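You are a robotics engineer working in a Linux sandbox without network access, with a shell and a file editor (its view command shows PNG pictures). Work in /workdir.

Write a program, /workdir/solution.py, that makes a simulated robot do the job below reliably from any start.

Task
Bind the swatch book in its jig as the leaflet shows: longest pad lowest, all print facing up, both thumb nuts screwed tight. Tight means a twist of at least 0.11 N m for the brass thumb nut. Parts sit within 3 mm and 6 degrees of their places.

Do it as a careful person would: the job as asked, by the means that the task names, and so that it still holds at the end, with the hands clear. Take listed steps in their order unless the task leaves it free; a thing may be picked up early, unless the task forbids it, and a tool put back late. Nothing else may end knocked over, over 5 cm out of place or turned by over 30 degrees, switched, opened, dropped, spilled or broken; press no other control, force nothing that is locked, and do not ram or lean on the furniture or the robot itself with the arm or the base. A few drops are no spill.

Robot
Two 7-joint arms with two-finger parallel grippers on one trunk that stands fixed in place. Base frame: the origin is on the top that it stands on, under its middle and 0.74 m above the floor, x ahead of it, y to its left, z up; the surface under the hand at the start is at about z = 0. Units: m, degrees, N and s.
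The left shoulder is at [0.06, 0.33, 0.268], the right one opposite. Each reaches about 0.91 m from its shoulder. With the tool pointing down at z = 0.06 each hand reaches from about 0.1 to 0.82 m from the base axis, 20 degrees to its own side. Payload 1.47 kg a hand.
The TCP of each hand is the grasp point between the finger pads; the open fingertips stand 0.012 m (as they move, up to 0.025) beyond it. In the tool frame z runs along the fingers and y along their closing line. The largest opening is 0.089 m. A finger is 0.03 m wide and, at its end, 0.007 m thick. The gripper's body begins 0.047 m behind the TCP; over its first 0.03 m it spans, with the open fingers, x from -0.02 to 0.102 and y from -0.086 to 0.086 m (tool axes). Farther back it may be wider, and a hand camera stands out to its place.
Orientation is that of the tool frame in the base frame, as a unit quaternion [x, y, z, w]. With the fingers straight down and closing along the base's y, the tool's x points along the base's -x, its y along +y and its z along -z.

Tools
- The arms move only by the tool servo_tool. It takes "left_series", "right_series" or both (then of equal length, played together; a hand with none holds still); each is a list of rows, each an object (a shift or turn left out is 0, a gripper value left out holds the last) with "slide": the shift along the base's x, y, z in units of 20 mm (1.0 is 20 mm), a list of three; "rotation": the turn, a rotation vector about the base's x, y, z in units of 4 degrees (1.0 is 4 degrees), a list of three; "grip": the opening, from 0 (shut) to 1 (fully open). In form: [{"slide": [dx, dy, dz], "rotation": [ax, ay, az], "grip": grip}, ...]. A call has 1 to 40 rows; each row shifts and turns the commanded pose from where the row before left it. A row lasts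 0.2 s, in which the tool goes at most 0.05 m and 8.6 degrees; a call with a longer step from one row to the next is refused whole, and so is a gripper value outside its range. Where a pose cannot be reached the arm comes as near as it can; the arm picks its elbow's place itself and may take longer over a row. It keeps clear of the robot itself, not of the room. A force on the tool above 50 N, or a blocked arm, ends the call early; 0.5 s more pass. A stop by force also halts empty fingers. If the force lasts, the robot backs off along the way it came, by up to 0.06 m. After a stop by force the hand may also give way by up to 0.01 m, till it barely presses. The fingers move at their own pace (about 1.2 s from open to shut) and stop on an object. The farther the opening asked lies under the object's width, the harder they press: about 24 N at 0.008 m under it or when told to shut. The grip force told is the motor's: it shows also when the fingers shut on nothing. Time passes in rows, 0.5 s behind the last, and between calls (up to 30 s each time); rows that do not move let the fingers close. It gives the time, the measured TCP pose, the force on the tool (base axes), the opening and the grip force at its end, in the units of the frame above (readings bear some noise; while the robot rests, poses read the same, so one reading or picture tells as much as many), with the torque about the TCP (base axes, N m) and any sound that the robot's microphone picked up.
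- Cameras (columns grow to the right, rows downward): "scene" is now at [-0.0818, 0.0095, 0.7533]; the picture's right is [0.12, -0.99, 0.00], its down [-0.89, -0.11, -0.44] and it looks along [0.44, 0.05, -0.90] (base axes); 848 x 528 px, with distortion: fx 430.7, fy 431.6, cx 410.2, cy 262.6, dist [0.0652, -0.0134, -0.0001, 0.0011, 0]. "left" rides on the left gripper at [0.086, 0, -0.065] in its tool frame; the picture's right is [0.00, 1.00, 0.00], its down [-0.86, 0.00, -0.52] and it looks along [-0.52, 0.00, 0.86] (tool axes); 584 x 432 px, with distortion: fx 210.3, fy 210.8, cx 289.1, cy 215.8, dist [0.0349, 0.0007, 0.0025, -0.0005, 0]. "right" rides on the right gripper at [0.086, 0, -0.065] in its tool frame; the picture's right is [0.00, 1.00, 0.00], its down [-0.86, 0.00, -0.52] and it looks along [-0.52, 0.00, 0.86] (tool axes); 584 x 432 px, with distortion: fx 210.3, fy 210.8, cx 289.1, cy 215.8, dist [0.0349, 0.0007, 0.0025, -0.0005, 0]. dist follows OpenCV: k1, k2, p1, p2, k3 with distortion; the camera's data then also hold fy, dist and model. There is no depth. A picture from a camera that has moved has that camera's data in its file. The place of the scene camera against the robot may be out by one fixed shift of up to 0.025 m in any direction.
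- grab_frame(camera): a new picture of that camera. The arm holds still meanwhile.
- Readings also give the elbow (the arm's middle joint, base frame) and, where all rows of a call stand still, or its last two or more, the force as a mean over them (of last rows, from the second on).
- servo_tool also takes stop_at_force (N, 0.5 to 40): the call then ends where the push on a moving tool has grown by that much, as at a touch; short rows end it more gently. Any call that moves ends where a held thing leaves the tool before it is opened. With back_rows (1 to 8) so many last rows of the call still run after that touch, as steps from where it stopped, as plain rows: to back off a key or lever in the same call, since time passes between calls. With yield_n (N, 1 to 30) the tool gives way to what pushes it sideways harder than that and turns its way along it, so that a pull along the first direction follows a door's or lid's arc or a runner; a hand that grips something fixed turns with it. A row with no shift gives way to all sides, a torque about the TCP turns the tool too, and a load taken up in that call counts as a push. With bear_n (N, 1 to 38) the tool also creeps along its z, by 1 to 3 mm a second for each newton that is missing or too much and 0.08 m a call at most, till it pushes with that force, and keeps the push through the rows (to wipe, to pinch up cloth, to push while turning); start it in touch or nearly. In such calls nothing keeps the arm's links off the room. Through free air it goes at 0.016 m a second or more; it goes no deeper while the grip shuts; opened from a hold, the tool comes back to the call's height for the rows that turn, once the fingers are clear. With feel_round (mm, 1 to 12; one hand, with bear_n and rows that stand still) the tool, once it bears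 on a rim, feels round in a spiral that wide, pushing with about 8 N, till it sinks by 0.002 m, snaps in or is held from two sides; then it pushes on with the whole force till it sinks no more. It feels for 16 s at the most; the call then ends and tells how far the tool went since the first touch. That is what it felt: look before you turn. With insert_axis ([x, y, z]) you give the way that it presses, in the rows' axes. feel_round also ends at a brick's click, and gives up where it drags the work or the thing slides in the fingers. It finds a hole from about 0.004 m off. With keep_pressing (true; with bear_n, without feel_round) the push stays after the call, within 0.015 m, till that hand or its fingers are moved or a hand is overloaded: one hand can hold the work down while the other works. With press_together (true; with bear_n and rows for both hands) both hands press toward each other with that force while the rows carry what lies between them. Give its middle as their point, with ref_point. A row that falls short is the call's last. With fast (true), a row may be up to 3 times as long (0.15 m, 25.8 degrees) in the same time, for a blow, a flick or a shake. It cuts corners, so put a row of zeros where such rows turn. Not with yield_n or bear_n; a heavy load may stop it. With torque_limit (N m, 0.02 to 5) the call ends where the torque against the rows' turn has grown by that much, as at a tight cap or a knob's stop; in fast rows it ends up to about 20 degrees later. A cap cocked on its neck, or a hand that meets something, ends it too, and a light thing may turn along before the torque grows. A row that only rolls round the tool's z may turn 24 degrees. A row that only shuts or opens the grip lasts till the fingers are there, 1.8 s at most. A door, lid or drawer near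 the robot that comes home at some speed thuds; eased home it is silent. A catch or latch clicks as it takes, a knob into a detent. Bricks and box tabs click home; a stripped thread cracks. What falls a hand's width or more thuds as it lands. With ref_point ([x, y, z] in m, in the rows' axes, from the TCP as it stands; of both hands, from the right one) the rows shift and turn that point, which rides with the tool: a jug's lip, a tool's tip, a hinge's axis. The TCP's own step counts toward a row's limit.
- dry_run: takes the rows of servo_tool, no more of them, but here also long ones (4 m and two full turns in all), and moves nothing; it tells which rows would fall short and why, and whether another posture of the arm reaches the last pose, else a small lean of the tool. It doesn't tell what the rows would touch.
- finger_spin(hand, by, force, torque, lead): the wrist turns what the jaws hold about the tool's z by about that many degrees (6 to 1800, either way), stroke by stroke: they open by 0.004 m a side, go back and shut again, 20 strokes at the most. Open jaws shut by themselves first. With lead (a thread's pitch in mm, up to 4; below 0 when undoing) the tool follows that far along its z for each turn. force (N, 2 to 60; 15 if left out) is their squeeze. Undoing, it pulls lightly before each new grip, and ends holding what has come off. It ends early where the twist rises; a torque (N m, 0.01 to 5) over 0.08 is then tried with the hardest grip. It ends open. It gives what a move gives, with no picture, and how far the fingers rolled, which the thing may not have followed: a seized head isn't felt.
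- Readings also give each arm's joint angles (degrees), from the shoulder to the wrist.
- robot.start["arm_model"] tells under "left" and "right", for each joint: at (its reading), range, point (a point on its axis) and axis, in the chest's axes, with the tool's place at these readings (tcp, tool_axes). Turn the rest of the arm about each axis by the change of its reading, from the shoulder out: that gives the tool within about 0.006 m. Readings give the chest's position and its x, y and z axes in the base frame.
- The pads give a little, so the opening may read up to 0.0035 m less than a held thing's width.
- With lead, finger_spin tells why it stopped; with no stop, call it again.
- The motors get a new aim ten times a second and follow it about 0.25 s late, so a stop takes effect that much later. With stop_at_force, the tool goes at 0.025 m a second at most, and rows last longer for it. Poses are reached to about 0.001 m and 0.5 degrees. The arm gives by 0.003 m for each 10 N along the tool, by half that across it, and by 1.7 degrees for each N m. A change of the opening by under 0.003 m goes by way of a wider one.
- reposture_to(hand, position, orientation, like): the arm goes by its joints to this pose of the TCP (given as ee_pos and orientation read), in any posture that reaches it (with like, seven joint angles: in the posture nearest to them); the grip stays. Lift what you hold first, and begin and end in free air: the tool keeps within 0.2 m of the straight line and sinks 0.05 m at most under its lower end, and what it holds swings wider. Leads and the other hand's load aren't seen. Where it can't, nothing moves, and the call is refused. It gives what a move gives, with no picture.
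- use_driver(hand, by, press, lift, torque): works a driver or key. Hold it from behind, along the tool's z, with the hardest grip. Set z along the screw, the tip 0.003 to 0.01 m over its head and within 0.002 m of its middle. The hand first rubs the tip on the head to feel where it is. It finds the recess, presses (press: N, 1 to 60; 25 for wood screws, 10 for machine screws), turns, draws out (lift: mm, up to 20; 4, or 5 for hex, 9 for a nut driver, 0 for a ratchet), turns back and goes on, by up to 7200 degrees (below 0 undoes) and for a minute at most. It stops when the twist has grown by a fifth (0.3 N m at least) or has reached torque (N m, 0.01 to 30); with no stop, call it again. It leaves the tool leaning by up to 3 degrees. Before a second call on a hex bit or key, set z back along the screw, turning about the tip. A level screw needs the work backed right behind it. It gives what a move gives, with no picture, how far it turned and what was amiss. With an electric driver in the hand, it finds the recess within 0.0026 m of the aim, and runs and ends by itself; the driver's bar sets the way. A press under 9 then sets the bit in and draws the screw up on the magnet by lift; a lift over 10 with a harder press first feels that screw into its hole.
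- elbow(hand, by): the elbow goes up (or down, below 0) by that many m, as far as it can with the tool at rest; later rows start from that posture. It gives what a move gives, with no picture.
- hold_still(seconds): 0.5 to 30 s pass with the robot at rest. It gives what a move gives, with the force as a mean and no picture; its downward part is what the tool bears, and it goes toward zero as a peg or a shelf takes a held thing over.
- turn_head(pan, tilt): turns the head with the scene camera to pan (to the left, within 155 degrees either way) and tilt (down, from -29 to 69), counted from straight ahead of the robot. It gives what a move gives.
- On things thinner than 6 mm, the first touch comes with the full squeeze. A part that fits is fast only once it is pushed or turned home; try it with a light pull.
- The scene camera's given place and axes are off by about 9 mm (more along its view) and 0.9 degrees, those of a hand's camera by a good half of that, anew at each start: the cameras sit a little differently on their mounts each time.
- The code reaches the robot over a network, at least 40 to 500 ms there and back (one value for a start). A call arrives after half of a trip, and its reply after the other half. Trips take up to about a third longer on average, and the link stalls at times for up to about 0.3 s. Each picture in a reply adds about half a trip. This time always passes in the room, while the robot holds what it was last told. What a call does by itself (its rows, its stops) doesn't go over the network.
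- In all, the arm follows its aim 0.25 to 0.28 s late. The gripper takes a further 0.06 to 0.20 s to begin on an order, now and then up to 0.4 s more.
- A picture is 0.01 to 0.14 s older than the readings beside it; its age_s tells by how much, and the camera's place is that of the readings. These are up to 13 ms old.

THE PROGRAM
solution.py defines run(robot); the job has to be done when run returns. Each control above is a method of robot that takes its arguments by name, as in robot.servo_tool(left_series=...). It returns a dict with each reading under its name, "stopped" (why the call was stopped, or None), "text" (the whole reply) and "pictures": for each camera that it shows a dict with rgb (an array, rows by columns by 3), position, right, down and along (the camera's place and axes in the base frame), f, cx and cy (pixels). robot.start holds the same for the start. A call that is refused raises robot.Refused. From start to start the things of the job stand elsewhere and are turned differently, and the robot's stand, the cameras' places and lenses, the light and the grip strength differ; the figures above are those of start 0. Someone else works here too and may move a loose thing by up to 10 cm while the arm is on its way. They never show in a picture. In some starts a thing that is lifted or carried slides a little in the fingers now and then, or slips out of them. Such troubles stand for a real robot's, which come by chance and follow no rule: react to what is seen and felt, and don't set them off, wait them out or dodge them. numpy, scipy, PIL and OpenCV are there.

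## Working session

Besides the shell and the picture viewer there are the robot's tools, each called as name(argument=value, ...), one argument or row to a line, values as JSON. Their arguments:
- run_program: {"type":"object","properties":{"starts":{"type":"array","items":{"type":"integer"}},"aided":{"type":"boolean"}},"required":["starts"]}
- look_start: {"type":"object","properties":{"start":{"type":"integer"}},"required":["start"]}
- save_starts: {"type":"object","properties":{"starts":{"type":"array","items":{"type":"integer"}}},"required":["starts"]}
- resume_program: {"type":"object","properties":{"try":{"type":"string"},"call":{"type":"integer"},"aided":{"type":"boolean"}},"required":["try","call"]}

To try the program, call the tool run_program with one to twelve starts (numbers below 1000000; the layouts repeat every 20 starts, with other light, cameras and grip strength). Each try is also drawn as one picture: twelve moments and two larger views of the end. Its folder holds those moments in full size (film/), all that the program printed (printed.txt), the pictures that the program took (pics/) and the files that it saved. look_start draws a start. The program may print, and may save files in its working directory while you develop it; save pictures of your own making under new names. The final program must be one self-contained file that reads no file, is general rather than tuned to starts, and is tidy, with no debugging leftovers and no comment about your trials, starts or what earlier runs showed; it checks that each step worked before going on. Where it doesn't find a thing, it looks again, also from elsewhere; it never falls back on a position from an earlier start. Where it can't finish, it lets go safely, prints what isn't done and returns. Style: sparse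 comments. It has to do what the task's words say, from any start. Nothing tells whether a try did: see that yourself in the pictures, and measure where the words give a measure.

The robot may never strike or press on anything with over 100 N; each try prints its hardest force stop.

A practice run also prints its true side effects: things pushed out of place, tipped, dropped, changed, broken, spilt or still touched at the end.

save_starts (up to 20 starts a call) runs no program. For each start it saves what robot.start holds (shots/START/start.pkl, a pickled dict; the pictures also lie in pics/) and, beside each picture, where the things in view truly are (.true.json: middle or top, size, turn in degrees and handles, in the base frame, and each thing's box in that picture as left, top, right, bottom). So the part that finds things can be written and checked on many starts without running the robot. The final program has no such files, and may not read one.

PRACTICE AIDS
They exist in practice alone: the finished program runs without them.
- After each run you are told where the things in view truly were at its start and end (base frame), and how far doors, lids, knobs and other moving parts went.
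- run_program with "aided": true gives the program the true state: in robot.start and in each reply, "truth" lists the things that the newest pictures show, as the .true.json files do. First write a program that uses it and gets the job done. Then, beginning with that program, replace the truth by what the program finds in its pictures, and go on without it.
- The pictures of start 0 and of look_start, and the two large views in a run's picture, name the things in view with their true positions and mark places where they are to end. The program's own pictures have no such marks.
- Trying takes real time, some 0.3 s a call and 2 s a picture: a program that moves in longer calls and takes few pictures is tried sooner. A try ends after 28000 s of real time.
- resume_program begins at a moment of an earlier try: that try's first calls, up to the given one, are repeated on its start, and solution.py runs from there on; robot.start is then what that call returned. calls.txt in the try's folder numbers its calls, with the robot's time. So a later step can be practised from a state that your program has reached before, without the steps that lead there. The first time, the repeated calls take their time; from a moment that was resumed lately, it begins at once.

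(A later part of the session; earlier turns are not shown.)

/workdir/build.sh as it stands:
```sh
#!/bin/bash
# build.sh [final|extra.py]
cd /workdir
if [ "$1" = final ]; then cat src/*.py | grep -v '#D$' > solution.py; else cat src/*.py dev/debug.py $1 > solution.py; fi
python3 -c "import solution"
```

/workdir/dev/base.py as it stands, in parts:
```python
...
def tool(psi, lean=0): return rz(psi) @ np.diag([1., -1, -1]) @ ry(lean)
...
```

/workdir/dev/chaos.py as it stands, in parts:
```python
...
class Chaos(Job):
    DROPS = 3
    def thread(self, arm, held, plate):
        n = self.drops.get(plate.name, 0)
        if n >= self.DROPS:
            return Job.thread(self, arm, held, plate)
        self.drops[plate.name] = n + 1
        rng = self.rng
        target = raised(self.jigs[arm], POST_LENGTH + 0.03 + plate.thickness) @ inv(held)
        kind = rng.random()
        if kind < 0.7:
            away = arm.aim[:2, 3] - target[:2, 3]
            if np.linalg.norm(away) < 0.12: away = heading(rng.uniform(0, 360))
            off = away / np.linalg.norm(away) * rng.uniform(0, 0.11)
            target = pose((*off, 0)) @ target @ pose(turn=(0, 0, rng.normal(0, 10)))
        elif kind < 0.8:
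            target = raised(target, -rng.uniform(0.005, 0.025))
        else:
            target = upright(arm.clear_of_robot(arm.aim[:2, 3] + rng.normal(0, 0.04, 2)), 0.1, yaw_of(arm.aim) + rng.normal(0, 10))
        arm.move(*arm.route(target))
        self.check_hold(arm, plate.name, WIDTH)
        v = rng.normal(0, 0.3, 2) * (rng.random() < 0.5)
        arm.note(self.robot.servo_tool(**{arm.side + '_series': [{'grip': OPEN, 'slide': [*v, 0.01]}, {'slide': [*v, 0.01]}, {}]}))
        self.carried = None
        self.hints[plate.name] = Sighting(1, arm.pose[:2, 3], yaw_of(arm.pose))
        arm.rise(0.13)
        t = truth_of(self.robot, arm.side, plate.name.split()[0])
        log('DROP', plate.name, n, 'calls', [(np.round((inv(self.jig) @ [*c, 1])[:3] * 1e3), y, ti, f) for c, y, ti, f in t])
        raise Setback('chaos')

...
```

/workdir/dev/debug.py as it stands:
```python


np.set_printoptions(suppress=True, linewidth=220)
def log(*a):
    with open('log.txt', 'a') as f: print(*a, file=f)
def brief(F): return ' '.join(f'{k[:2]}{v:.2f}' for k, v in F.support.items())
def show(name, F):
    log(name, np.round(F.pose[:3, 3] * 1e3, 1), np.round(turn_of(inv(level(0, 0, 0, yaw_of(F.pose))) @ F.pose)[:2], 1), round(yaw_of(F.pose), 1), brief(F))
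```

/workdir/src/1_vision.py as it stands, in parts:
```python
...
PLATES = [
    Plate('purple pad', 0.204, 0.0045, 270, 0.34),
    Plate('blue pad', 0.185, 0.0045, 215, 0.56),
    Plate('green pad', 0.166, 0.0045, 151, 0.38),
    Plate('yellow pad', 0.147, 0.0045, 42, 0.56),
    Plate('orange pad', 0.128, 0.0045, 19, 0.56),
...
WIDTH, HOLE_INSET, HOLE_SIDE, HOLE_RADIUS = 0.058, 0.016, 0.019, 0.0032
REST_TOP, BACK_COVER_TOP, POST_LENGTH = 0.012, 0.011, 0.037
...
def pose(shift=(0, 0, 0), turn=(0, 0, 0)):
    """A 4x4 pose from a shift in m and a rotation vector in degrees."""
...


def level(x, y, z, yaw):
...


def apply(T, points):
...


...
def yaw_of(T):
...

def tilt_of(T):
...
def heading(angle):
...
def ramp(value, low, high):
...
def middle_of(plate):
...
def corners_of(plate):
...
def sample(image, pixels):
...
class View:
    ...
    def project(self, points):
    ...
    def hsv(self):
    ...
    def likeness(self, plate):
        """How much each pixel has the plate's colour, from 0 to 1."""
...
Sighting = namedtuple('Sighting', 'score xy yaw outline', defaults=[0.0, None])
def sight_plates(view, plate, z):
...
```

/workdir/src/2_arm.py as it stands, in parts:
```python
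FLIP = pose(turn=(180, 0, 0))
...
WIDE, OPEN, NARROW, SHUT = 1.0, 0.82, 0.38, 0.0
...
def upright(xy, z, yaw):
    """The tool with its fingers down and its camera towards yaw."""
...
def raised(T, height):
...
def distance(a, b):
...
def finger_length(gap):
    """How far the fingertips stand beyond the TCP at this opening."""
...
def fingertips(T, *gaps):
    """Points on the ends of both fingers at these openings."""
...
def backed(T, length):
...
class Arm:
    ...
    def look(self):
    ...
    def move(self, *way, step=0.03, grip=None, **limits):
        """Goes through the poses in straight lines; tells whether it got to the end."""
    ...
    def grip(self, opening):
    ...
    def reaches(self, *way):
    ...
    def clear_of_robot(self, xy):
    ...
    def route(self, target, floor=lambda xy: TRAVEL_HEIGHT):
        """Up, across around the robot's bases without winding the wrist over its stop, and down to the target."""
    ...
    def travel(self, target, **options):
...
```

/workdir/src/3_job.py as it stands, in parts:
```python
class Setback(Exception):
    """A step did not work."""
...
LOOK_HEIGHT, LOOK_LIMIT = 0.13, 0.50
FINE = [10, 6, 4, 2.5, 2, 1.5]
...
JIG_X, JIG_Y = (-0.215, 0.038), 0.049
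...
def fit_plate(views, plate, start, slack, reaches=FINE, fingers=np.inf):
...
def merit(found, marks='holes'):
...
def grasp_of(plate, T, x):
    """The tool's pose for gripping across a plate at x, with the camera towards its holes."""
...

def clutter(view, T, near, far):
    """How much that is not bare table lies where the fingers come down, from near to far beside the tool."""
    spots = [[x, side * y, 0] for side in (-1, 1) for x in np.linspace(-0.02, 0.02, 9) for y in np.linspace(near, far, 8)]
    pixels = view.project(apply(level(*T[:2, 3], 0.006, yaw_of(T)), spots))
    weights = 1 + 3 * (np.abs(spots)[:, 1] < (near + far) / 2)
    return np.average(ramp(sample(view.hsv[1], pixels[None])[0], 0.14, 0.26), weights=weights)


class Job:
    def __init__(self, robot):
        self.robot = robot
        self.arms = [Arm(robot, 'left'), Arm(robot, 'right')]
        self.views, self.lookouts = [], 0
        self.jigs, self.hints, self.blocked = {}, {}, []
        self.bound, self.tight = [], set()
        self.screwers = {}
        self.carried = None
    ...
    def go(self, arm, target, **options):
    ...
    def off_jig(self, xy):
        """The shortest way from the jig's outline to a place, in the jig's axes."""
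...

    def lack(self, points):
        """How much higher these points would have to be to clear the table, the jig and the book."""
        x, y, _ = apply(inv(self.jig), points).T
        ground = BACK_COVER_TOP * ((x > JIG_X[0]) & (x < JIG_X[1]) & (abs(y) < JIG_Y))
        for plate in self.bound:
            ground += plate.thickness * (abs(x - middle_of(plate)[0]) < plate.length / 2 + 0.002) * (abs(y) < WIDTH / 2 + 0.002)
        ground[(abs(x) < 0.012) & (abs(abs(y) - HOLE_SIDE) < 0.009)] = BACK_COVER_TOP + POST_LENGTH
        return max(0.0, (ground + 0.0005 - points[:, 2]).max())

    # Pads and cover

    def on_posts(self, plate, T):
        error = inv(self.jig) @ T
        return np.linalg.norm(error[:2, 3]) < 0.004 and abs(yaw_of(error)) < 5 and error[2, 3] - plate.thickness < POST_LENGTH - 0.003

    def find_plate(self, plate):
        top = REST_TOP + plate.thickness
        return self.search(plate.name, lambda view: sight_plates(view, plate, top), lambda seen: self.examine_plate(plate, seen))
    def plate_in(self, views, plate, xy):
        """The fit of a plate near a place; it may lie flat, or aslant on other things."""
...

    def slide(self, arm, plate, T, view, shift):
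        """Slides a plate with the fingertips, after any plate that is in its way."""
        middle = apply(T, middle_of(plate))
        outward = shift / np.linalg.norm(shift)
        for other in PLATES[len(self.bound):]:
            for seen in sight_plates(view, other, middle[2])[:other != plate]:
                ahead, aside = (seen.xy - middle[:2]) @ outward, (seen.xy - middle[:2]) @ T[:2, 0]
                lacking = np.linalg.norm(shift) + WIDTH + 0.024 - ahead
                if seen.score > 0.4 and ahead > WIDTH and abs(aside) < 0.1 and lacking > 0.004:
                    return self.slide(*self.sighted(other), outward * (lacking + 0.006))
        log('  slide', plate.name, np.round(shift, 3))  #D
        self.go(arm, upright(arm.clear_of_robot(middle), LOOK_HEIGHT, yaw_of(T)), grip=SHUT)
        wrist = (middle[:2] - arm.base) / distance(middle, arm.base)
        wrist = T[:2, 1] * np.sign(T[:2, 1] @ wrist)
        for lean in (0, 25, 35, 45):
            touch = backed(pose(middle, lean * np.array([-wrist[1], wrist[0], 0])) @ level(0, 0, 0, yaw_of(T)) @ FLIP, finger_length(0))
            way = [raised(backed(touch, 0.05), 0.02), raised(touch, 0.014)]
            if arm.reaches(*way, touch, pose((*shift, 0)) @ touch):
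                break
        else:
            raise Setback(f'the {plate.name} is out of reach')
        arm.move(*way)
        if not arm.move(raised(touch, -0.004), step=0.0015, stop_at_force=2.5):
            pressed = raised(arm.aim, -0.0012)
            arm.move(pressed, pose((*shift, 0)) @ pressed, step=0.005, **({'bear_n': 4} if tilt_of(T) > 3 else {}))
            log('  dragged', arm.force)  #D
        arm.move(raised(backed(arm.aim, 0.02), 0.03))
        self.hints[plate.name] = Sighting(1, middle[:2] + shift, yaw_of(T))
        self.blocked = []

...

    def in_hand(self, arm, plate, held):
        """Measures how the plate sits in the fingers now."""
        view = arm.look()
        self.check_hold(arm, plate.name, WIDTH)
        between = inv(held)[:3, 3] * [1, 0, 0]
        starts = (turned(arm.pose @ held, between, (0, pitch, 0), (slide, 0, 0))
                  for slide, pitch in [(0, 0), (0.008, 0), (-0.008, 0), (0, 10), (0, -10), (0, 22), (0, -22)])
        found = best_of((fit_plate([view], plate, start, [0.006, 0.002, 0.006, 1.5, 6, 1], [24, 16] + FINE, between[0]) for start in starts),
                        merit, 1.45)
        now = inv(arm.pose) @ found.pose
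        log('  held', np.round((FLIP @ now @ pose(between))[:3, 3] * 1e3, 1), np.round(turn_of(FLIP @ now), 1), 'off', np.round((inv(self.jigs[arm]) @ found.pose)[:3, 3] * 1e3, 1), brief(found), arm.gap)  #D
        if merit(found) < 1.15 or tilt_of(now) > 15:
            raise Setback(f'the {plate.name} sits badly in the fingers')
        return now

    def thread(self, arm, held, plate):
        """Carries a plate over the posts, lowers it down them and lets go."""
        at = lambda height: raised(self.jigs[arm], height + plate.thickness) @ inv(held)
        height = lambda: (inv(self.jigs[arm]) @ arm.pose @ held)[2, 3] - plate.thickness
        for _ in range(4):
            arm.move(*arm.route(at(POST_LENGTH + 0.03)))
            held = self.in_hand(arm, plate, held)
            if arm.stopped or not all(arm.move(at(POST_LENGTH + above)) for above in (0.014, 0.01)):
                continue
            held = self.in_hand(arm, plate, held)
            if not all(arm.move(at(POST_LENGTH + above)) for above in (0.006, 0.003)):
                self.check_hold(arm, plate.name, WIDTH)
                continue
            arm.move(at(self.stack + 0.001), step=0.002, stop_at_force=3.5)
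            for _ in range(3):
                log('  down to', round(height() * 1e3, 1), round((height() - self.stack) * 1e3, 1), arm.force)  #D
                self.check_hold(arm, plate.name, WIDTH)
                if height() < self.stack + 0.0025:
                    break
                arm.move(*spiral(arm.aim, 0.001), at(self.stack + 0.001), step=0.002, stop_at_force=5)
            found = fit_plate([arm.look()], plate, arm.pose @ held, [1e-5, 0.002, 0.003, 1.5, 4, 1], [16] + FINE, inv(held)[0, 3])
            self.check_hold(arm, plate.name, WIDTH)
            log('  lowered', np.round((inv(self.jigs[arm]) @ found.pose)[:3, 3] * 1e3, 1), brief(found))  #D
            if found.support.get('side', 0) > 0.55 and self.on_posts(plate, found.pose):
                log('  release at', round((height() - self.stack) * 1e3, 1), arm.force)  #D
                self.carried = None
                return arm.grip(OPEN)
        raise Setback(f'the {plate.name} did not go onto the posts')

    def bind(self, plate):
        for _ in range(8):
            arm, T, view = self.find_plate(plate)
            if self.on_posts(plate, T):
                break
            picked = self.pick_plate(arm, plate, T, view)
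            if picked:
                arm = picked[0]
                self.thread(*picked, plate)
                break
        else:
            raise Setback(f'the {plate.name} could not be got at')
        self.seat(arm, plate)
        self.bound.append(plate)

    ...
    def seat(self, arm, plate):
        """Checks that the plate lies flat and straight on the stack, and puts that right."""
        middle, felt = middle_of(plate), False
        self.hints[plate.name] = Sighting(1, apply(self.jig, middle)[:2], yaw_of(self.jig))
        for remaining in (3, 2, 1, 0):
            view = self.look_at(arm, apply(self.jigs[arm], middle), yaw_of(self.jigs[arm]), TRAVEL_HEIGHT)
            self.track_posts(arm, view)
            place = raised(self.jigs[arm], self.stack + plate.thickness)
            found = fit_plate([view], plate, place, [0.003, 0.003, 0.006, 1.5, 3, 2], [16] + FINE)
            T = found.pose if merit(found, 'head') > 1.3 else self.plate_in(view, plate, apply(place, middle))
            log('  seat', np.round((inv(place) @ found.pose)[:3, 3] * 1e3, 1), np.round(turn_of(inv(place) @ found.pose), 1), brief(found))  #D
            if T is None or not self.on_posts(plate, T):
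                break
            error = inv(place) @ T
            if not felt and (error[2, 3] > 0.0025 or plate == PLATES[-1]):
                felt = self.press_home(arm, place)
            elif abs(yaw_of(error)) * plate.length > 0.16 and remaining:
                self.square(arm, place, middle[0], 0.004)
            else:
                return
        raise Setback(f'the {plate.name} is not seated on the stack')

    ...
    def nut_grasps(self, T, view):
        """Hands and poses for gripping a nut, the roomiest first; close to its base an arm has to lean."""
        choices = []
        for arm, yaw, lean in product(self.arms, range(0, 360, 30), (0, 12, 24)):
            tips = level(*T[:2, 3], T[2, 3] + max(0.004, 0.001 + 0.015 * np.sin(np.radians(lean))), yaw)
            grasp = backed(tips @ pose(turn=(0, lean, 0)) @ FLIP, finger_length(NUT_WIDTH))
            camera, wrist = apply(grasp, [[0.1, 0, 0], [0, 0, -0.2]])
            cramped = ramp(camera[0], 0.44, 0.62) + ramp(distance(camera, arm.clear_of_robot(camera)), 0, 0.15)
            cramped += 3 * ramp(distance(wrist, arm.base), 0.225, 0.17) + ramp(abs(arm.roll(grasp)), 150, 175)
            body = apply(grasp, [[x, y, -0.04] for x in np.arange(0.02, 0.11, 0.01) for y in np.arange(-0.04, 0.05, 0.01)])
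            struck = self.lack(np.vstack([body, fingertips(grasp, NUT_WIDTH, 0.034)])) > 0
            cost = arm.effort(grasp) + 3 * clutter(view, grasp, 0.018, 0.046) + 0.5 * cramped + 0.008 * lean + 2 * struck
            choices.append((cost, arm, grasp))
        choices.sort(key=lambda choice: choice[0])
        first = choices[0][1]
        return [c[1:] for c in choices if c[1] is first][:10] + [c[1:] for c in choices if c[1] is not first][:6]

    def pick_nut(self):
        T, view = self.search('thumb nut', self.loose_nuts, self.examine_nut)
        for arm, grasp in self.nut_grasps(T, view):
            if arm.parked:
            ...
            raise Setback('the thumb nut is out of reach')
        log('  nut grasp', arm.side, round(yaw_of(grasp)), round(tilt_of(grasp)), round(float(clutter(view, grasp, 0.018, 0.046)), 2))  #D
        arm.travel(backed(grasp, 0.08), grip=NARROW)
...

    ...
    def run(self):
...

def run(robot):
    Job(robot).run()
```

```bash
cd /workdir && python3 - <<'E'
p='src/3_job.py'; s=open(p).read()
a=s.index("def clutter("); b=s.index("class Job:")
s=s[:a]+'''def clutter(view, points, plate=None):
    """The share of these points that shows something other than bare table or that plate."""
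    pixels = view.project(points)[None]
    other = 1 - sample(view.likeness(plate), pixels) if plate else 1
    return float(np.mean(ramp(sample(view.hsv[1], pixels), 0.14, 0.26) * other))


def beside(T, near, far):
    """Points just over the table where the fingers come down, from near to far beside the tool."""
    spots = [[x, side * y, 0] for side, x, y in product((-1, 1), np.linspace(-0.02, 0.02, 9), np.linspace(near, far, 5))]
    return apply(level(*T[:2, 3], 0.006, yaw_of(T)), spots)


'''+s[b:]
a=s.index("    def lack("); b=s.index("    # Pads and cover")
s=s[:a]+'''    def ground(self, points):
        """The height of the jig or the book under these points."""
        x, y, _ = apply(inv(self.jig), points).T
        ground = BACK_COVER_TOP * ((x > JIG_X[0]) & (x < JIG_X[1]) & (abs(y) < JIG_Y))
        for plate in self.bound:
            ground += plate.thickness * (abs(x - middle_of(plate)[0]) < plate.length / 2 + 0.002) * (abs(y) < WIDTH / 2 + 0.002)
        ground[(abs(x) < 0.012) & (abs(abs(y) - HOLE_SIDE) < 0.009)] = BACK_COVER_TOP + POST_LENGTH
        return ground

    def lack(self, points):
        """How much higher these points would have to be to clear the table, the jig and the book."""
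        return max(0.0, (self.ground(points) + 0.0005 - points[:, 2]).max())

'''+s[b:]
a=s.index("    def slide("); b=s.index("    def in_hand(")
s=s[:a]+'''    def slide(self, arm, plate, T, shift):
        """Slides a plate with the fingertips, leaning them where it lies close to the arm's base."""
        middle = apply(T, middle_of(plate))
        log('  slide', plate.name, np.round(middle, 3), np.round(shift, 3))  #D
        self.go(arm, upright(arm.clear_of_robot(middle), LOOK_HEIGHT, yaw_of(T)), grip=SHUT)
        axis = T[:3, 0] * [1, 1, 0] * -np.sign(T[:2, 1] @ (middle[:2] - arm.base))
        for lean in (0, 25, 35, 45):
            touch = backed(pose(middle, lean * axis) @ level(0, 0, 0, yaw_of(T)) @ FLIP, finger_length(0))
            way = [raised(backed(touch, 0.05), 0.02), raised(touch, 0.014)]
            if arm.reaches(*way, touch, pose((*shift, 0)) @ touch):
                break
        else:
            raise Setback(f'the {plate.name} is out of reach')
        arm.move(*way)
        if not arm.move(raised(touch, -0.004), step=0.0015, stop_at_force=2.5):
            pressed = raised(arm.aim, -0.0012)
            arm.move(pressed, pose((*shift, 0)) @ pressed, step=0.003, **({} if lean else {'bear_n': 5}))
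            log('  dragged', lean, arm.force)  #D
        arm.move(raised(backed(arm.aim, 0.02), 0.035))
        self.hints[plate.name] = Sighting(1, middle[:2] + shift, yaw_of(T))
        self.blocked = []

    def draw_out(self, arm, plate, T, view, shift):
        """Slides a plate along the rails of its rest, or first a plate that is in its way."""
        middle, length = apply(T, middle_of(plate)), np.linalg.norm(shift)
        for other in PLATES[len(self.bound):]:
            for seen in sight_plates(view, other, middle[2])[:other != plate]:
                ahead, aside = (seen.xy - middle[:2]) @ shift / length, (seen.xy - middle[:2]) @ T[:2, 0]
                lacking = length + WIDTH + 0.024 - ahead
                if seen.score > 0.4 and ahead > 0.03 and abs(aside) < 0.1 and lacking > 0.004:
                    arm, T, view = self.find_plate(other)
                    return self.draw_out(arm, other, T, view, shift / length * (lacking + 0.006))
        self.slide(arm, plate, T, shift)

    def way_out(self, arm, plate, T, view):
        """The shortest slide after which a plate lies on bare table, in reach and with room for the fingers."""
        flat = level(*T[:2, 3], 0.004, yaw_of(T))
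        face = apply(flat, [[x, y, 0] for x, y in product(np.linspace(HOLE_INSET - plate.length, HOLE_INSET, 16), np.linspace(-0.03, 0.03, 7))])
        middle = flat @ pose(middle_of(plate))
        room = beside(middle, 0.03, 0.05)

        def cost(shift):
            shift = np.array([*shift, 0])
            over_jig = [np.mean(self.ground(face + share * shift) > 0) for share in (0, 0.3, 0.6, 1)]
            stuck = 2 * (max(over_jig) > over_jig[0]) + (over_jig[-1] > 0) + self.ground(room + shift).any()
            end = middle[:3, 3] + shift
            remote = distance(end, arm.clear_of_robot(end)) + max(0, end[0] - 0.48)
            crowding = clutter(view, room + shift, plate) + clutter(view, face + shift, plate)
            return np.linalg.norm(shift) + stuck + 4 * remote + 0.4 * crowding

        return min((length * heading(angle) for length, angle in product((0.025, 0.04, 0.06, 0.08, 0.11), range(0, 360, 20))), key=cost)

    def plate_grasps(self, plate, T, view):
        """The grasps that have room for the fingers, the one nearest to the plate's middle first."""
        T = raised(T, max(0, plate.thickness - apply(T, corners_of(plate))[:, 2].min()))
        choices = []
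        for offset in np.arange(-0.024, 0.061, 0.012):
            x = middle_of(plate)[0] + offset
            grasp = grasp_of(plate, T, x)
            body = apply(grasp, [[0, side * 0.086, -0.04] for side in (-1, 1)])
            grasp = raised(grasp, self.lack(np.vstack([body, fingertips(grasp, WIDTH, 0.066, 0.073)])))
            bite = -apply(inv(T), fingertips(grasp, WIDTH))[:, 2].mean()
            crowding = clutter(view, beside(grasp, 0.033, 0.046), plate) * (grasp[2, 3] < finger_length(WIDTH) + 0.008)
            if -0.088 < x < -0.026 and bite > 0.002 and all(distance(grasp[:, 3], xy) > 0.02 for xy in self.blocked):
                choices.append((abs(offset) + 10 * max(0, 0.004 - bite) + 0.3 * crowding, grasp))
        return [grasp for _, grasp in sorted(choices, key=lambda choice: choice[0])]

    def pick_plate(self, arm, plate, T, view):
        """Grips a plate and gives its pose in the hand, or nothing where it first had to be slid."""
        hover = None
        for _ in range(4):
            grasps = self.plate_grasps(plate, T, view)[:3]
            grasp = next((grasp for grasp in grasps if arm.reaches(*arm.route(backed(grasp, 0.035)), grasp)), None)
            if grasp is None:
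                return self.free_plate(arm, plate, T, view)
            if hover is not None and distance(backed(grasp, 0.035)[:, 3], hover[:, 3]) < 0.014:
                break
            hover = backed(grasp, 0.035)
            arm.travel(hover, grip=OPEN)
            found = fit_plate([arm.look()], plate, T, [0.003, 0.003, 0.004, 3, 3, 2], [16] + FINE)
            show('  low', found)  #D
            if merit(found) < 1.15:
                raise Setback(f'the {plate.name} has moved')
            T = found.pose
        arm.move(backed(grasp, 0.03), backed(grasp, 0.018))
        if arm.move(grasp, step=0.004, stop_at_force=5) or arm.pose[2, 3] < grasp[2, 3] + 0.002:
            arm.grip(0.5)
        log('  grip', np.round((inv(grasp) @ arm.pose)[:3, 3] * 1e3, 1), arm.gap, arm.force)  #D
        if abs(arm.gap - WIDTH) > 0.004:
            self.blocked.append(grasp[:2, 3])
            arm.grip(OPEN)
            arm.move(backed(grasp, 0.035))
            raise Setback(f'the {plate.name} was not gripped')
        self.carried, self.blocked = (arm, grasp, OPEN), []
        held = inv(arm.pose) @ T
        if tilt_of(T) > 3:
            top = max(corners_of(plate), key=lambda corner: apply(T, corner)[2])
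            arm.move(level(*apply(T, top), yaw_of(T)) @ pose(-top) @ inv(held), step=0.01)
        return held

    def free_plate(self, arm, plate, T, view):
        offset = apply(T, middle_of(plate))[:2] - arm.base
        on_rest = tilt_of(T) < 3 and abs(T[2, 3] - plate.thickness - REST_TOP) < 0.003 and self.off_jig(T[:, 3]).any()
        if on_rest and np.linalg.norm(offset) < 0.21:
            outward = T[:2, 1] * np.sign(T[:2, 1] @ offset)
            needed = np.sqrt(0.21 ** 2 - min(0.2, abs(T[:2, 0] @ offset)) ** 2) - outward @ offset
            self.draw_out(arm, plate, T, view, outward * np.clip(needed, 0.02, 0.1))
        else:
            self.slide(arm, plate, T, self.way_out(arm, plate, T, view))

'''+s[b:]
s=s.replace('''            picked = self.pick_plate(arm, plate, T, view)
            if picked:
                arm = picked[0]
                self.thread(*picked, plate)
                break
''','''            held = self.pick_plate(arm, plate, T, view)
            if held is not None:
                self.thread(arm, plate, held)
                break
''')
s=s.replace("def thread(self, arm, held, plate):","def thread(self, arm, plate, held):")
s=s.replace('''            T = found.pose if merit(found, 'head') > 1.3 else self.plate_in(view, plate, apply(place, middle))
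''','''            if merit(found, 'head') < 1.3:
                found = self.plate_in([view], plate, apply(place, middle)) or found
''')
s=s.replace('''            if T is None or not self.on_posts(plate, T):
                break
            error = inv(place) @ T
''','''            if merit(found, 'head') < 1.1 or not self.on_posts(plate, found.pose):
                break
            error = inv(place) @ found.pose
''')
s=s.replace("3 * clutter(view, grasp, 0.018, 0.046) + 0.5 * cramped","2 * clutter(view, beside(grasp, 0.018, 0.03)) + clutter(view, beside(grasp, 0.03, 0.046)) + 0.5 * cramped")
s=s.replace(", round(float(clutter(view, grasp, 0.018, 0.046)), 2))  #D",")  #D")
open(p,'w').write(s)
p='dev/chaos.py'; s=open(p).read()
s=s.replace("def thread(self, arm, held, plate)","def thread(self, arm, plate, held)").replace("Job.thread(self, arm, held, plate)","Job.thread(self, arm, plate, held)")
s=s.replace("        raise Setback('chaos')","        raise Setback('')").replace("def run(robot):\n","def run(robot):\n    global print\n    print = lambda *a: a[0].startswith('Setback') or __import__('builtins').print(*a)\n")
s=s.replace("DROPS = 3","DROPS = 2")
open(p,'w').write(s)
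E
cat > dev/drops.sh <<'E'
#!/bin/bash
grep -E "DROP|SETBACK the|hover2|^  low |^  slide|dragged|^  grip|dry|seat" $1/log.txt | sed -E 's/ +/ /g; s/array//g; s/he[0-9.]+ //; s/ calls//; s/hand would fall short//; s/SETBACK the [a-z]+ (pad|cover)/!!/; s/^ seat.*/ seat/; s/^ dry.*/ dry/; s/\[ /[/g; s/^ (low|hover2) \[[-0-9. ]+ ([-0-9.]+) ?\]/ \1 z\2/' | cut -c1-90 | awk '/DROP/{printf "\n"} {printf "%s |", $0}' | cut -c1-${2:-600}; echo
E
chmod +x dev/drops.sh; ./build.sh dev/chaos.py
```

```text
(no output)
```

run_program(
  starts=[9,11],
  aided=true,
)

```text
start 9: the program crashed; ended at 19 s after 11 calls; force stops 0; side effects: none; picture: runs/022_start9/film.png
truly, at the start (base frame, m): purple card pad middle [0.309, -0.459, 0.014], turned -106.0 degrees; blue card pad middle [0.269, 0.086, 0.014], turned -110.0 degrees; green card pad middle [0.099, 0.148, 0.014], turned -110.0 degrees; yellow card pad middle [0.395, -0.484, 0.014], turned -106.0 degrees; orange card pad middle [0.184, 0.117, 0.014], turned -110.0 degrees; pink card pad middle [0.222, -0.434, 0.014], turned -106.0 degrees; front cover middle [0.425, -0.269, 0.014], turned -68.0 degrees; brass thumb nut middle [0.168, -0.167, 0.007], turned -80.0 degrees; brass thumb nut middle [0.366, 0.141, 0.007], turned 113.0 degrees; cover rest middle [0.425, -0.269, 0.006], turned -68.0 degrees; cover board carton middle [0.65, 0.26, 0.045], turned -88.0 degrees; leaflet middle [0.606, -0.231, 0.133], turned -86.0 degrees; back cover middle [0.26, -0.18, 0.028], turned -90.0 degrees; card rest middle [0.184, 0.117, 0.006], turned -110.0 degrees; card rest middle [0.309, -0.459, 0.006], turned -106.0 degrees
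truly, at the end (base frame, m): purple card pad middle [0.309, -0.459, 0.014], turned -106.0 degrees; blue card pad middle [0.269, 0.086, 0.014], turned -110.0 degrees; green card pad middle [0.099, 0.148, 0.014], turned -110.0 degrees; yellow card pad middle [0.395, -0.484, 0.014], turned -106.0 degrees; orange card pad middle [0.184, 0.117, 0.014], turned -110.0 degrees; pink card pad middle [0.222, -0.434, 0.014], turned -106.0 degrees; front cover middle [0.425, -0.269, 0.014], turned -68.0 degrees; brass thumb nut middle [0.168, -0.167, 0.007], turned -80.0 degrees; brass thumb nut middle [0.366, 0.141, 0.007], turned 113.0 degrees; cover rest middle [0.425, -0.269, 0.006], turned -68.0 degrees; back cover middle [0.26, -0.18, 0.028], turned -90.0 degrees; card rest middle [0.309, -0.459, 0.006], turned -106.0 degrees; leaflet middle [0.606, -0.231, 0.133], turned -86.0 degrees
Traceback (most recent call last):
  File "solution.py", line 1259, in run
    job.run()
    ~~~~~~~^^
  File "solution.py", line 1182, in run
    self.find_jig()
    ~~~~~~~~~~~~~^^
  File "solution.py", line 705, in find_jig
    [jig] = self.search('back cover', sight, self.examine_jig)
            ~~~~~~~~~~~^^^^^^^^^^^^^^^^^^^^^^^^^^^^^^^^^^^^^^^
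  File "solution.py", line 665, in search
    log(name, 'lap', lap, round(seen.score, 2), np.round(seen.xy, 3), round(seen.yaw))  #D
    ~~~^^^^^^^^^^^^^^^^^^^^^^^^^^^^^^^^^^^^^^^^^^^^^^^^^^^^^^^^^^^^^^^^^^^^^^^^^^^^^^^
  File "solution.py", line 1204, in log
    with open('log.txt', 'a') as f: print(*a, file=f)
                                    ~~~~~^^^^^^^^^^^^
TypeError: run.<locals>.<lambda>() got an unexpected keyword argument 'file'

start 11: the program crashed; ended at 17 s after 11 calls; force stops 0; side effects: none; picture: runs/022_start11/film.png
truly, at the start (base frame, m): purple card pad middle [0.357, -0.217, 0.014], turned -77.0 degrees; blue card pad middle [0.54, 0.354, 0.014], turned -106.0 degrees; green card pad middle [0.368, 0.404, 0.014], turned -106.0 degrees; yellow card pad middle [0.445, -0.197, 0.014], turned -77.0 degrees; orange card pad middle [0.454, 0.379, 0.014], turned -106.0 degrees; pink card pad middle [0.27, -0.237, 0.014], turned -77.0 degrees; front cover middle [0.426, 0.081, 0.014], turned -67.0 degrees; brass thumb nut middle [0.218, -0.037, 0.007], turned -77.0 degrees; brass thumb nut middle [0.474, 0.181, 0.007], turned 14.0 degrees; card rest middle [0.454, 0.379, 0.006], turned -106.0 degrees; leaflet middle [0.662, -0.014, 0.133], turned -88.0 degrees; cover rest middle [0.426, 0.081, 0.006], turned -67.0 degrees; back cover middle [0.31, 0.07, 0.028], turned -90.0 degrees; card rest middle [0.357, -0.217, 0.006], turned -77.0 degrees; cover board carton middle [0.7, 0.51, 0.045], turned -88.0 degrees
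truly, at the end (base frame, m): purple card pad middle [0.357, -0.217, 0.014], turned -77.0 degrees; blue card pad middle [0.54, 0.354, 0.014], turned -106.0 degrees; green card pad middle [0.368, 0.404, 0.014], turned -106.0 degrees; yellow card pad middle [0.445, -0.197, 0.014], turned -77.0 degrees; orange card pad middle [0.454, 0.379, 0.014], turned -106.0 degrees; pink card pad middle [0.27, -0.237, 0.014], turned -77.0 degrees; front cover middle [0.426, 0.081, 0.014], turned -67.0 degrees; brass thumb nut middle [0.218, -0.037, 0.007], turned -77.0 degrees; brass thumb nut middle [0.474, 0.181, 0.007], turned 14.0 degrees; card rest middle [0.357, -0.217, 0.006], turned -77.0 degrees; binding post carton middle [0.68, -0.36, 0.025], turned -95.0 degrees
Traceback (most recent call last):
  File "solution.py", line 1259, in run
    job.run()
    ~~~~~~~^^
  File "solution.py", line 1182, in run
    self.find_jig()
    ~~~~~~~~~~~~~^^
  File "solution.py", line 705, in find_jig
    [jig] = self.search('back cover', sight, self.examine_jig)
            ~~~~~~~~~~~^^^^^^^^^^^^^^^^^^^^^^^^^^^^^^^^^^^^^^^
  File "solution.py", line 665, in search
    log(name, 'lap', lap, round(seen.score, 2), np.round(seen.xy, 3), round(seen.yaw))  #D
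    ~~~^^^^^^^^^^^^^^^^^^^^^^^^^^^^^^^^^^^^^^^^^^^^^^^^^^^^^^^^^^^^^^^^^^^^^^^^^^^^^^^
  File "solution.py", line 1204, in log
    with open('log.txt', 'a') as f: print(*a, file=f)
                                    ~~~~~^^^^^^^^^^^^
TypeError: run.<locals>.<lambda>() got an unexpected keyword argument 'file'
```

```bash
cd /workdir && sed -i 's/print(\*a, file=f)/f.write(" ".join(map(str, a)) + "\\n")/' dev/debug.py && ./build.sh dev/chaos.py && wc -l src/*.py && python3 -m pyflakes solution.py 2>/dev/null | head
```

```text
  357 src/1_vision.py
  174 src/2_arm.py
  668 src/3_job.py
 1199 total
```

run_program(
  starts=[9,11],
  aided=true,
)

```text
start 9: the program ran to its end; ended at 521 s after 476 calls; force stops 0; side effects: none; picture: runs/023_start9/film.png
truly, at the start (base frame, m): purple card pad middle [0.309, -0.459, 0.014], turned -106.0 degrees; blue card pad middle [0.269, 0.086, 0.014], turned -110.0 degrees; green card pad middle [0.099, 0.148, 0.014], turned -110.0 degrees; yellow card pad middle [0.395, -0.484, 0.014], turned -106.0 degrees; orange card pad middle [0.184, 0.117, 0.014], turned -110.0 degrees; pink card pad middle [0.222, -0.434, 0.014], turned -106.0 degrees; front cover middle [0.425, -0.269, 0.014], turned -68.0 degrees; brass thumb nut middle [0.168, -0.167, 0.007], turned -80.0 degrees; brass thumb nut middle [0.366, 0.141, 0.007], turned 113.0 degrees; cover rest middle [0.425, -0.269, 0.006], turned -68.0 degrees; cover board carton middle [0.65, 0.26, 0.045], turned -88.0 degrees; leaflet middle [0.606, -0.231, 0.133], turned -86.0 degrees; back cover middle [0.26, -0.18, 0.028], turned -90.0 degrees; card rest middle [0.184, 0.117, 0.006], turned -110.0 degrees; card rest middle [0.309, -0.459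, 0.006], turned -106.0 degrees
truly, at the end (base frame, m): purple card pad middle [0.26, -0.176, 0.013], turned -90.0 degrees; blue card pad middle [0.259, -0.167, 0.018], turned -90.0 degrees; green card pad middle [0.04, 0.187, 0.002], turned -110.0 degrees; yellow card pad middle [0.395, -0.484, 0.014], turned -106.0 degrees; orange card pad middle [0.184, 0.117, 0.014], turned -110.0 degrees; pink card pad middle [0.222, -0.434, 0.014], turned -106.0 degrees; front cover middle [0.425, -0.269, 0.014], turned -68.0 degrees; brass thumb nut middle [0.121, -0.166, 0.007], turned -52.0 degrees; brass thumb nut middle [0.366, 0.141, 0.007], turned 113.0 degrees; card rest middle [0.309, -0.459, 0.006], turned -106.0 degrees
Stopped: the green pad is out of reach. Not done: placing the green pad, placing the yellow pad, placing the orange pad, placing the pink pad, placing the front cover, tightening 2 of the 2 thumb nuts.

start 11: the program ran to its end; ended at 1189 s after 886 calls; force stops 0; side effects: none; picture: runs/023_start11/film.png
truly, at the start (base frame, m): purple card pad middle [0.357, -0.217, 0.014], turned -77.0 degrees; blue card pad middle [0.54, 0.354, 0.014], turned -106.0 degrees; green card pad middle [0.368, 0.404, 0.014], turned -106.0 degrees; yellow card pad middle [0.445, -0.197, 0.014], turned -77.0 degrees; orange card pad middle [0.454, 0.379, 0.014], turned -106.0 degrees; pink card pad middle [0.27, -0.237, 0.014], turned -77.0 degrees; front cover middle [0.426, 0.081, 0.014], turned -67.0 degrees; brass thumb nut middle [0.218, -0.037, 0.007], turned -77.0 degrees; brass thumb nut middle [0.474, 0.181, 0.007], turned 14.0 degrees; card rest middle [0.454, 0.379, 0.006], turned -106.0 degrees; leaflet middle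 [0.662, -0.014, 0.133], turned -88.0 degrees; cover rest middle [0.426, 0.081, 0.006], turned -67.0 degrees; back cover middle [0.31, 0.07, 0.028], turned -90.0 degrees; card rest middle [0.357, -0.217, 0.006], turned -77.0 degrees; cover board carton middle [0.7, 0.51, 0.045], turned -88.0 degrees
truly, at the end (base frame, m): purple card pad middle [0.311, 0.074, 0.013], turned -90.0 degrees; blue card pad middle [0.312, 0.083, 0.018], turned -89.0 degrees; green card pad middle [0.312, 0.093, 0.022], turned -88.0 degrees; yellow card pad middle [0.313, 0.102, 0.027], turned -88.0 degrees; orange card pad middle [0.313, 0.112, 0.031], turned -88.0 degrees; pink card pad middle [0.311, 0.122, 0.036], turned -90.0 degrees; front cover middle [0.311, 0.131, 0.039], turned -90.0 degrees; brass thumb nut middle [0.218, -0.037, 0.007], turned -77.0 degrees; brass thumb nut middle [0.474, 0.181, 0.007], turned 14.0 degrees
Stopped: end of test. Not done: tightening 2 of the 2 thumb nuts.
```

```bash
cd /workdir; dev/drops.sh runs/023_start9 900; dev/drops.sh runs/023_start11 520; grep -E "posts|seat" runs/023_start11/log.txt | cut -c1-90
```

```text
 low z16.7 [-0.4 0.3] 73.8 ho0.95 si0.95 | grip [-0.5 1.1 -0. ] 0.0578 [0.4 0.3 0.5] |
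DROP purple pad 0 [(([-368., -62., 5.]), -88.0, 3, [0.009, 0.023])] | hover2 z14.6 [-0.4 2.7] 91.6 ho0.95 si0.92 | low z14.3 [0.3 2.6] 91.7 ho0.97 si0.95 | grip [0.5 -1. -0.5] 0.0579 [-0.1 0.5 0.8] |
DROP purple pad 1 [(([-116., -6., 2.]), -94.0, 0, [0.011, 0.016])] | low z15.4 [0.3 0.3] 86.3 ho1.00 si1.00 | grip [-1.2 0.1 0.8] 0.0581 [-0.7 -0.3 0.4] | seat | low z17. [-0.1 0.1] 70.1 ho1.00 si1.00 | grip [-0.7 -0.3 -1. ] 0.0582 [-0.4 -0.8 0.7] |
DROP blue pad 0 [(([26., -2., 29.]), -95.0, 23, [0.0, 0.079])] | hover2 z12.5 [-2.7 23.3] 84.7 ho0.99 si0.79 | low z11.6 [-2.4 23.4] 84.7 ho1.00 si0.98 | grip [0.4 0.1 -0.1] 0.0581 [0.2 0.4 -0.3] |
DROP blue pad 1 [(([-44., 51., -0.]), -90.0, 17, [0.0, 0.021])] | hover2 z14.6 [-21.7 0. ] 89.8 ho0.65 si1.00 | slide blue pad [0.205 -0.136 0.015] [-0.046 0.039] | dragged 0 [0.4 -0.8 3.4] | hover2 z9.7 [-12.1 0.6] 89.9 ho1.00 si0.99 | slide blue pad [0.191 -0.116 0.011] [-0.04 0. ] | dragged 0 [-0.2 -1.1 3.6] | hover2 z9. [-9.8 0.2] 91.3 ho1.00 si1.00 | low z9. [-9.1 0.3] 91.4 ho0.95 si1.00 | grip [2.4 0.6 -2.9] 0.0455 [-3.1 -1.8 10.3] |!! was not gripped | hover2 z10.3 [-11.9 0.6] 91.3 ho0.86 si1.00 | low z8.3 [-11.3 0.4] 91.3 ho0.72 si1.00 | grip [0.7 -1.8 -1.2] 0.0478 [-10.5 0.3 6.2] |!! was not gripped | hover2 z10.9 [-12.5 0.4] 89.9 ho0.86 si0.97 | low z9.2 [-9. 0.1] 90.0 ho1.00 si1.00 | slide blue pad [0.19 -0.111 0.009] [-0.04 0. ] | dragged 0 [1.6 0.5 3.1] | slide blue pad [0.177 -0.104 0.006] [-0.023 -0.009] | dragged 0 [1.3 1.5 4.4] | hover2 z8.1 [-7.7 0.4] 92.4 ho0.76 si0.90

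 low z16. [0.1 0.2] 103.2 ho0.97 si1.00 | grip [0.6 -0.5 1. ] 0.0578 [-1.2 0.5 0.9] |
DROP purple pad 0 [(([-364., -37., 3.]), -72.0, 0, [0.012, 0.017])] | low z15.6 [-0. 0.4] 108.5 ho0.93 si0.97 | grip [0.7 2. -1.2] 0.0582 [0.1 0.5 3.5] |
DROP purple pad 1 [(([-92., -1., 22.]), -88.0, 11, [0.011, 0.054])] | hover2 z52.1 [-1.3 -10.4] 92.1 ho0.93 si0.93 | low z51. [0.4 -10.7] 92.1 ho1.00 si0.98 | grip [0.2 1.4 -4.2] 0.0457 [2.8 -0.2 8.1] |!! was not gripped | hover2 z51.4 [-1.4 -10.3] 92.3 ho0.89 si0.89 | low z51.2 [-0.1 -10.8] 92.3 ho0.88 si0.95 | grip [-0.9 -0.2 -4.5] 0.0449 [-0.9 -0.7 7.7] |!! was not gripped | hover2 z51. [-1.2 -10.5] 91.7 ho0.80 si0.93 | low z51.2 [-0.4 -10.8] 91.7 ho0.95 si0.93 | grip [-0.8 0.5 -4.1] 0.046 [-0.2 0.3 5.7] |!! was
DROP green pad 0 [(([-68., 1., 11.]), -90.0, 0, [0.02, 0.025])] | seat | low z16.2 [-0.9 0.6] 103.3 ho1.00 si1.00 | grip [0.6 -0. 1.6] 0.058 [-0.4 0.4 1.2] |!! slipped out of the fingers | hover2 z11.4 [10.4 -0.2] 95.1 ho0.96 si0.99 | slide yellow pad [0.375 -0.014 0.011] [0.038 -0.014] | dragged 0 [-1.5 0.5 4.5] | hover2 z7.9 [8.8 0.2] 90.9 ho1.00 si0.99 | slide yellow pad [0.382 -0.017 0.008] [0.031 -0.026] | dragged 0 [-2.1 1. 4.4] | slide yellow pad [0.403 -0.034 0.004] [0.019 -0.016] | dragged 0 [-0.4 2.3 3.9]
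DROP orange pad 0 [(([46., -56., -1.]), -86.0, 16, [0.0, 0.02])] | hover2 z12.3 [14.5 1. ] 94.1 ho0.90 si0.92 | low z12.2 [15.7 0.3] 93.8 ho0.97 si0.98 | grip [-0.7 1.8 -2.4] 0.0449 [2.6 -0.5 5.7] |!! was not gripped | hover2 z12. [13.2 1.6] 94.8 ho0.89 si0.90 | slide orange pad [0.367 0.205 0.013] [0.031 0.026] | dragged 0 [-2.5 -1. 6.9] | low z4.8 [0.4 -0.1] 95.5 ho1.00 si0.95 | grip [-1.7 0.6 -4.5] 0.043 [-2.2 -0.1 12.4] |!! was not gripped | hover2 z5.6 [-3.1 0.4] 95.8 ho0.94 si0.89 | slide orange pad [0.392 0.
DROP pink pad 0 [(([-116., 11., 24.]), -79.0, 13, [0.019, 0.05])] | hover2 z45.7 [-3.2 -12.1] 101.4 ho0.94 si0.99 | low z45.6 [-3.4 -12.3] 101.2 ho1.00 si0.97 | grip [-1.9 0.3 -3.5] 0.0444 [-0.6 -0.2 5. ] |!! was not gripped | hover2 z45.5 [-2.7 -12.5] 100.9 ho0.96 si0.98 | low z45.6 [-2.6 -12.4] 101.0 ho1.00 si0.98 | grip [-1.4 0.1 -3.5] 0.0446 [-0.5 -1.7 5.8] |!! was not gripped | hover2 z45.9 [-2.2 -12.5] 99.4 ho1.00 si0.97 | slide pink pad [0.31 0.04 0.038] [-0.103 0.038] | dragged 0 [2.5 -1.2 4.1] | hover2 z22
DROP pink pad 1 [(([-35., -0., 34.]), -90.0, 9, [0.033, 0.056])] | hover2 z52.2 [3.3 -10. ] 90.8 ho0.56 si0.83 | low z53.1 [0.1 -8.7] 90.7 ho1.00 si1.00 | grip [-0.5 0.6 0.3] 0.0581 [0.8 0. 0.5] | seat | low z15.3 [-0.1 -0.3] 138.2 ho0.78 si0.98 ta1.00 | grip [-1.1 0.3 0.6] 0.0579 [0.8 -0.8 -0.2] |
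DROP front cover 0 [(([-29., 1., 28.]), -90.0, 0, [0.038, 0.041])] | seat | seat |

  posts [0.28 0.25] po0.97
  seat [ 0.3 -0.2  0. ] [-0.4  0.2 -0.4] he1.00 ho0.93 si0.97
  posts [ 0.13 -0.26] po1.00
  seat [-0.2  0.4 -0.1] [-0.1  0.2  0.2] he1.00 ho0.70 si1.00
  posts [-0.08 -0.23] po1.00
  seat [-0.2  0.5  0.4] [0.2 0.1 0.2] he1.00 ho0.72 si1.00
  posts [0.36 0.42] po0.95
  seat [ 0.2 -0.1 -0.1] [ 0.2  0.3 -0.1] he1.00 ho0.80 si1.00
  posts [0.55 0.38] po0.44
  seat [-0.2 -0.2  1. ] [ 0.4  0.6 -0.1] he1.00 ho0.90 si1.00
  posts [-0.03 -0.63] po1.00
  seat [-0.4  0.3  0.2] [0.3 0.7 0. ] he1.00 ho0.85 si1.00
  posts [-0.05 -0.07] po1.00
  seat [0.1 0.9 0.3] [-0.5 -0.4  0.1] he1.00 ho0.72 si0.82 ta1.00
  posts [ 0.   -0.06] po1.00
  seat [ 1.2 -1.   4.6] [-0.3 -3.3  0.3] he1.00 ho0.38 si0.98 ta1.00
```

```bash
cd /workdir && grep -A8 "DROP purple pad 1" runs/023_start11/log.txt | cut -c1-130; grep -B1 -E "^  grip" runs/023_start*/log.txt | grep -v "^--" | sed -E 's/runs.023_start[0-9]+.log.txt.//; s/ +/ /g; s/he[0-9.]+ ho.*//; s/the force on.*//' | paste - - | cut -c1-130 | tail -32; grep -A3 "front cover slipped" runs/019_start2/log.txt | cut -c1-100
```

```text
DROP purple pad 1 calls [(array([-92.,  -1.,  22.]), -88.0, 11, [0.011, 0.054])]
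SETBACK 
purple pad lap 0 1 [0.314 0.068] 92
  hover1 [309.7 150.4  50.9] [  0.4 -10.3] 92.1 he0.94 ho1.00 si0.97
  hover2 [309.5 150.3  52.1] [ -1.3 -10.4] 92.1 he0.75 ho0.93 si0.93
  low [309.6 150.5  51. ] [  0.4 -10.7] 92.1 he1.00 ho1.00 si0.98
  grip [ 0.2  1.4 -4.2] 0.0457 [ 2.8 -0.2  8.1]
SETBACK the purple pad was not gripped
purple pad lap 0 1 [0.313 0.066] 92
 low [488.6 325. 20.4] [ 3.2 -0.7] 80.8 	 grip [ 0.4 -0.7 -0.2] 0.0579 [0.3 0.1 1.5]
 low [313.1 155.5 52.2] [ 0.2 -11.2] 91.6 	 grip [-0.9 -1.1 -0.3] 0.058 [-0.2 -0.6 0.9]
 low [303.7 156.4 52.6] [ -0.9 -11.2] 86.2 	 grip [-0.5 -0. 0.1] 0.0582 [ 1.3 -0.1 0.4]
 low [387.4 468.2 17.2] [-0.5 0.2] 73.8 	 grip [0.4 1.6 0.3] 0.058 [-0.4 -0.2 0.8]
 low [ 431.1 -141.5 16.2] [-0.9 0.6] 103.3 	 grip [ 0.6 -0. 1.6] 0.058 [-0.4 0.4 1.2]
 low [416.9 9.5 4. ] [-0.2 0. ] 94.4 	 grip [ 0.8 1.7 -0.7] 0.0581 [-0.4 0.4 1.1]
 low [420. 9.4 4.4] [-0.2 0.1] 94.4 	 grip [ 2. 2.1 -5.7] 0.0454 [-2.6 -1.3 8.4]
 low [421.7 11. 4.6] [-0. 0.1] 97.1 	 grip [-0.2 1.7 -0.3] 0.0579 [-1.5 -0.5 2.2]
 low [468.5 424.4 16.9] [0.3 0. ] 73.8 	 grip [ 1. -0.1 -0.4] 0.0578 [ 0.1 0.2 -0.7]
 low [364.7 252.7 12.2] [15.7 0.3] 93.8 	 grip [-0.7 1.8 -2.4] 0.0449 [ 2.6 -0.5 5.7]
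 low [382.7 266.9 4.8] [ 0.4 -0.1] 95.5 	 grip [-1.7 0.6 -4.5] 0.043 [-2.2 -0.1 12.4]
 low [387.1 267.3 3.5] [-0.1 0. ] 95.8 	 grip [ 0.7 -0.8 1.3] 0.0579 [-0.1 -0.6 0.6]
 low [380.5 253.8 8.5] [4.8 0.6] 91.0 	 grip [-0.7 1.2 1.2] 0.0581 [ 0.4 -0.2 -0.2]
 low [ 260.6 -201.4 16.1] [0.6 0.6] 103.2 	 grip [-0.4 0.8 0.8] 0.0578 [-1.1 -0.5 0.6]
 low [294. 79. 45.6] [ -3.4 -12.3] 101.2 	 grip [-1.9 0.3 -3.5] 0.0444 [-0.6 -0.2 5. ]
 low [299.5 78.4 45.6] [ -2.6 -12.4] 101.0 	 grip [-1.4 0.1 -3.5] 0.0446 [-0.5 -1.7 5.8]
 low [215.1 78.6 4.1] [0.5 0.2] 88.8 	 grip [-4.5 1.3 -4.2] 0.0443 [-3.9 -0.1 10.8]
 low [197.7 85.2 4.4] [ 0.8 -0.2] 86.6 	 grip [-1.3 -1.1 -4.4] 0.0458 [-1.7 1.3 9. ]
 left 1106.0 [0.1966 0.0191 0.0279] [ 1. -0.2 -0.6] ['stopped in row 1 (left hand): the held thing left the tool; the commanded po
 low [198. 106.3 4.6] [ 0.9 -0.2] 86.8 	 grip [-0.9 0.9 1.1] 0.0579 [ 1.1 -0.3 -0.1]
 low [311.7 161.6 53.1] [ 0.1 -8.7] 90.7 	 grip [-0.5 0.6 0.3] 0.0581 [0.8 0. 0.5]
 low [421.2 98.8 15.3] [-0.1 -0.3] 138.2 	 grip [-1.1 0.3 0.6] 0.0579 [ 0.8 -0.8 -0.2]
 low [ 331.5 -376.9 16.7] [-0.4 0.3] 73.8 	 grip [-0.5 1.1 -0. ] 0.0578 [0.4 0.3 0.5]
 low [ 317.7 -373.2 14.3] [0.3 2.6] 91.7 	 grip [ 0.5 -1. -0.5] 0.0579 [-0.1 0.5 0.8]
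 low [ 269.1 -121. 15.4] [0.3 0.3] 86.3 	 grip [-1.2 0.1 0.8] 0.0581 [-0.7 -0.3 0.4]
 low [293.5 158.8 17. ] [-0.1 0.1] 70.1 	 grip [-0.7 -0.3 -1. ] 0.0582 [-0.4 -0.8 0.7]
 low [266.8 5. 11.6] [-2.4 23.4] 84.7 	 grip [ 0.4 0.1 -0.1] 0.0581 [ 0.2 0.4 -0.3]
 low [181.7 -34.9 9. ] [-9.1 0.3] 91.4 	 grip [ 2.4 0.6 -2.9] 0.0455 [-3.1 -1.8 10.3]
 low [185.2 -35. 8.3] [-11.3 0.4] 91.3 	 grip [ 0.7 -1.8 -1.2] 0.0478 [-10.5 0.3 6.2]
 low [151.1 -34.8 3.8] [-4.6 -0.2] 92.4 	 grip [ 2.4 -0.3 -0.7] 0.044 [-1. -0.1 1.5]
 low [158.2 -34.6 4.7] [-0.9 -0. ] 92.7 	 grip [-0.1 -0.9 -1.3] 0.0579 [ 0.1 -0.2 1.6]
 low [269.2 -94.7 51.9] [ 0.8 -10.8] 90.8 	 grip [-1. 1.5 -1.5] 0.0581 [ 1.5 -0.8 1.8]
SETBACK the front cover slipped out of the fingers
front cover lap 0 1 [ 0.406 -0.073] 109
  hover [406.2 -49.8   7. ] [-1.7  9. ] 109.6 he1.00 ho0.88 si0.98 ta1.00
  low [406.2 -49.7   6.8] [-2.   9.8] 109.6 he1.00 ho0.90 si0.98 ta1.00
```

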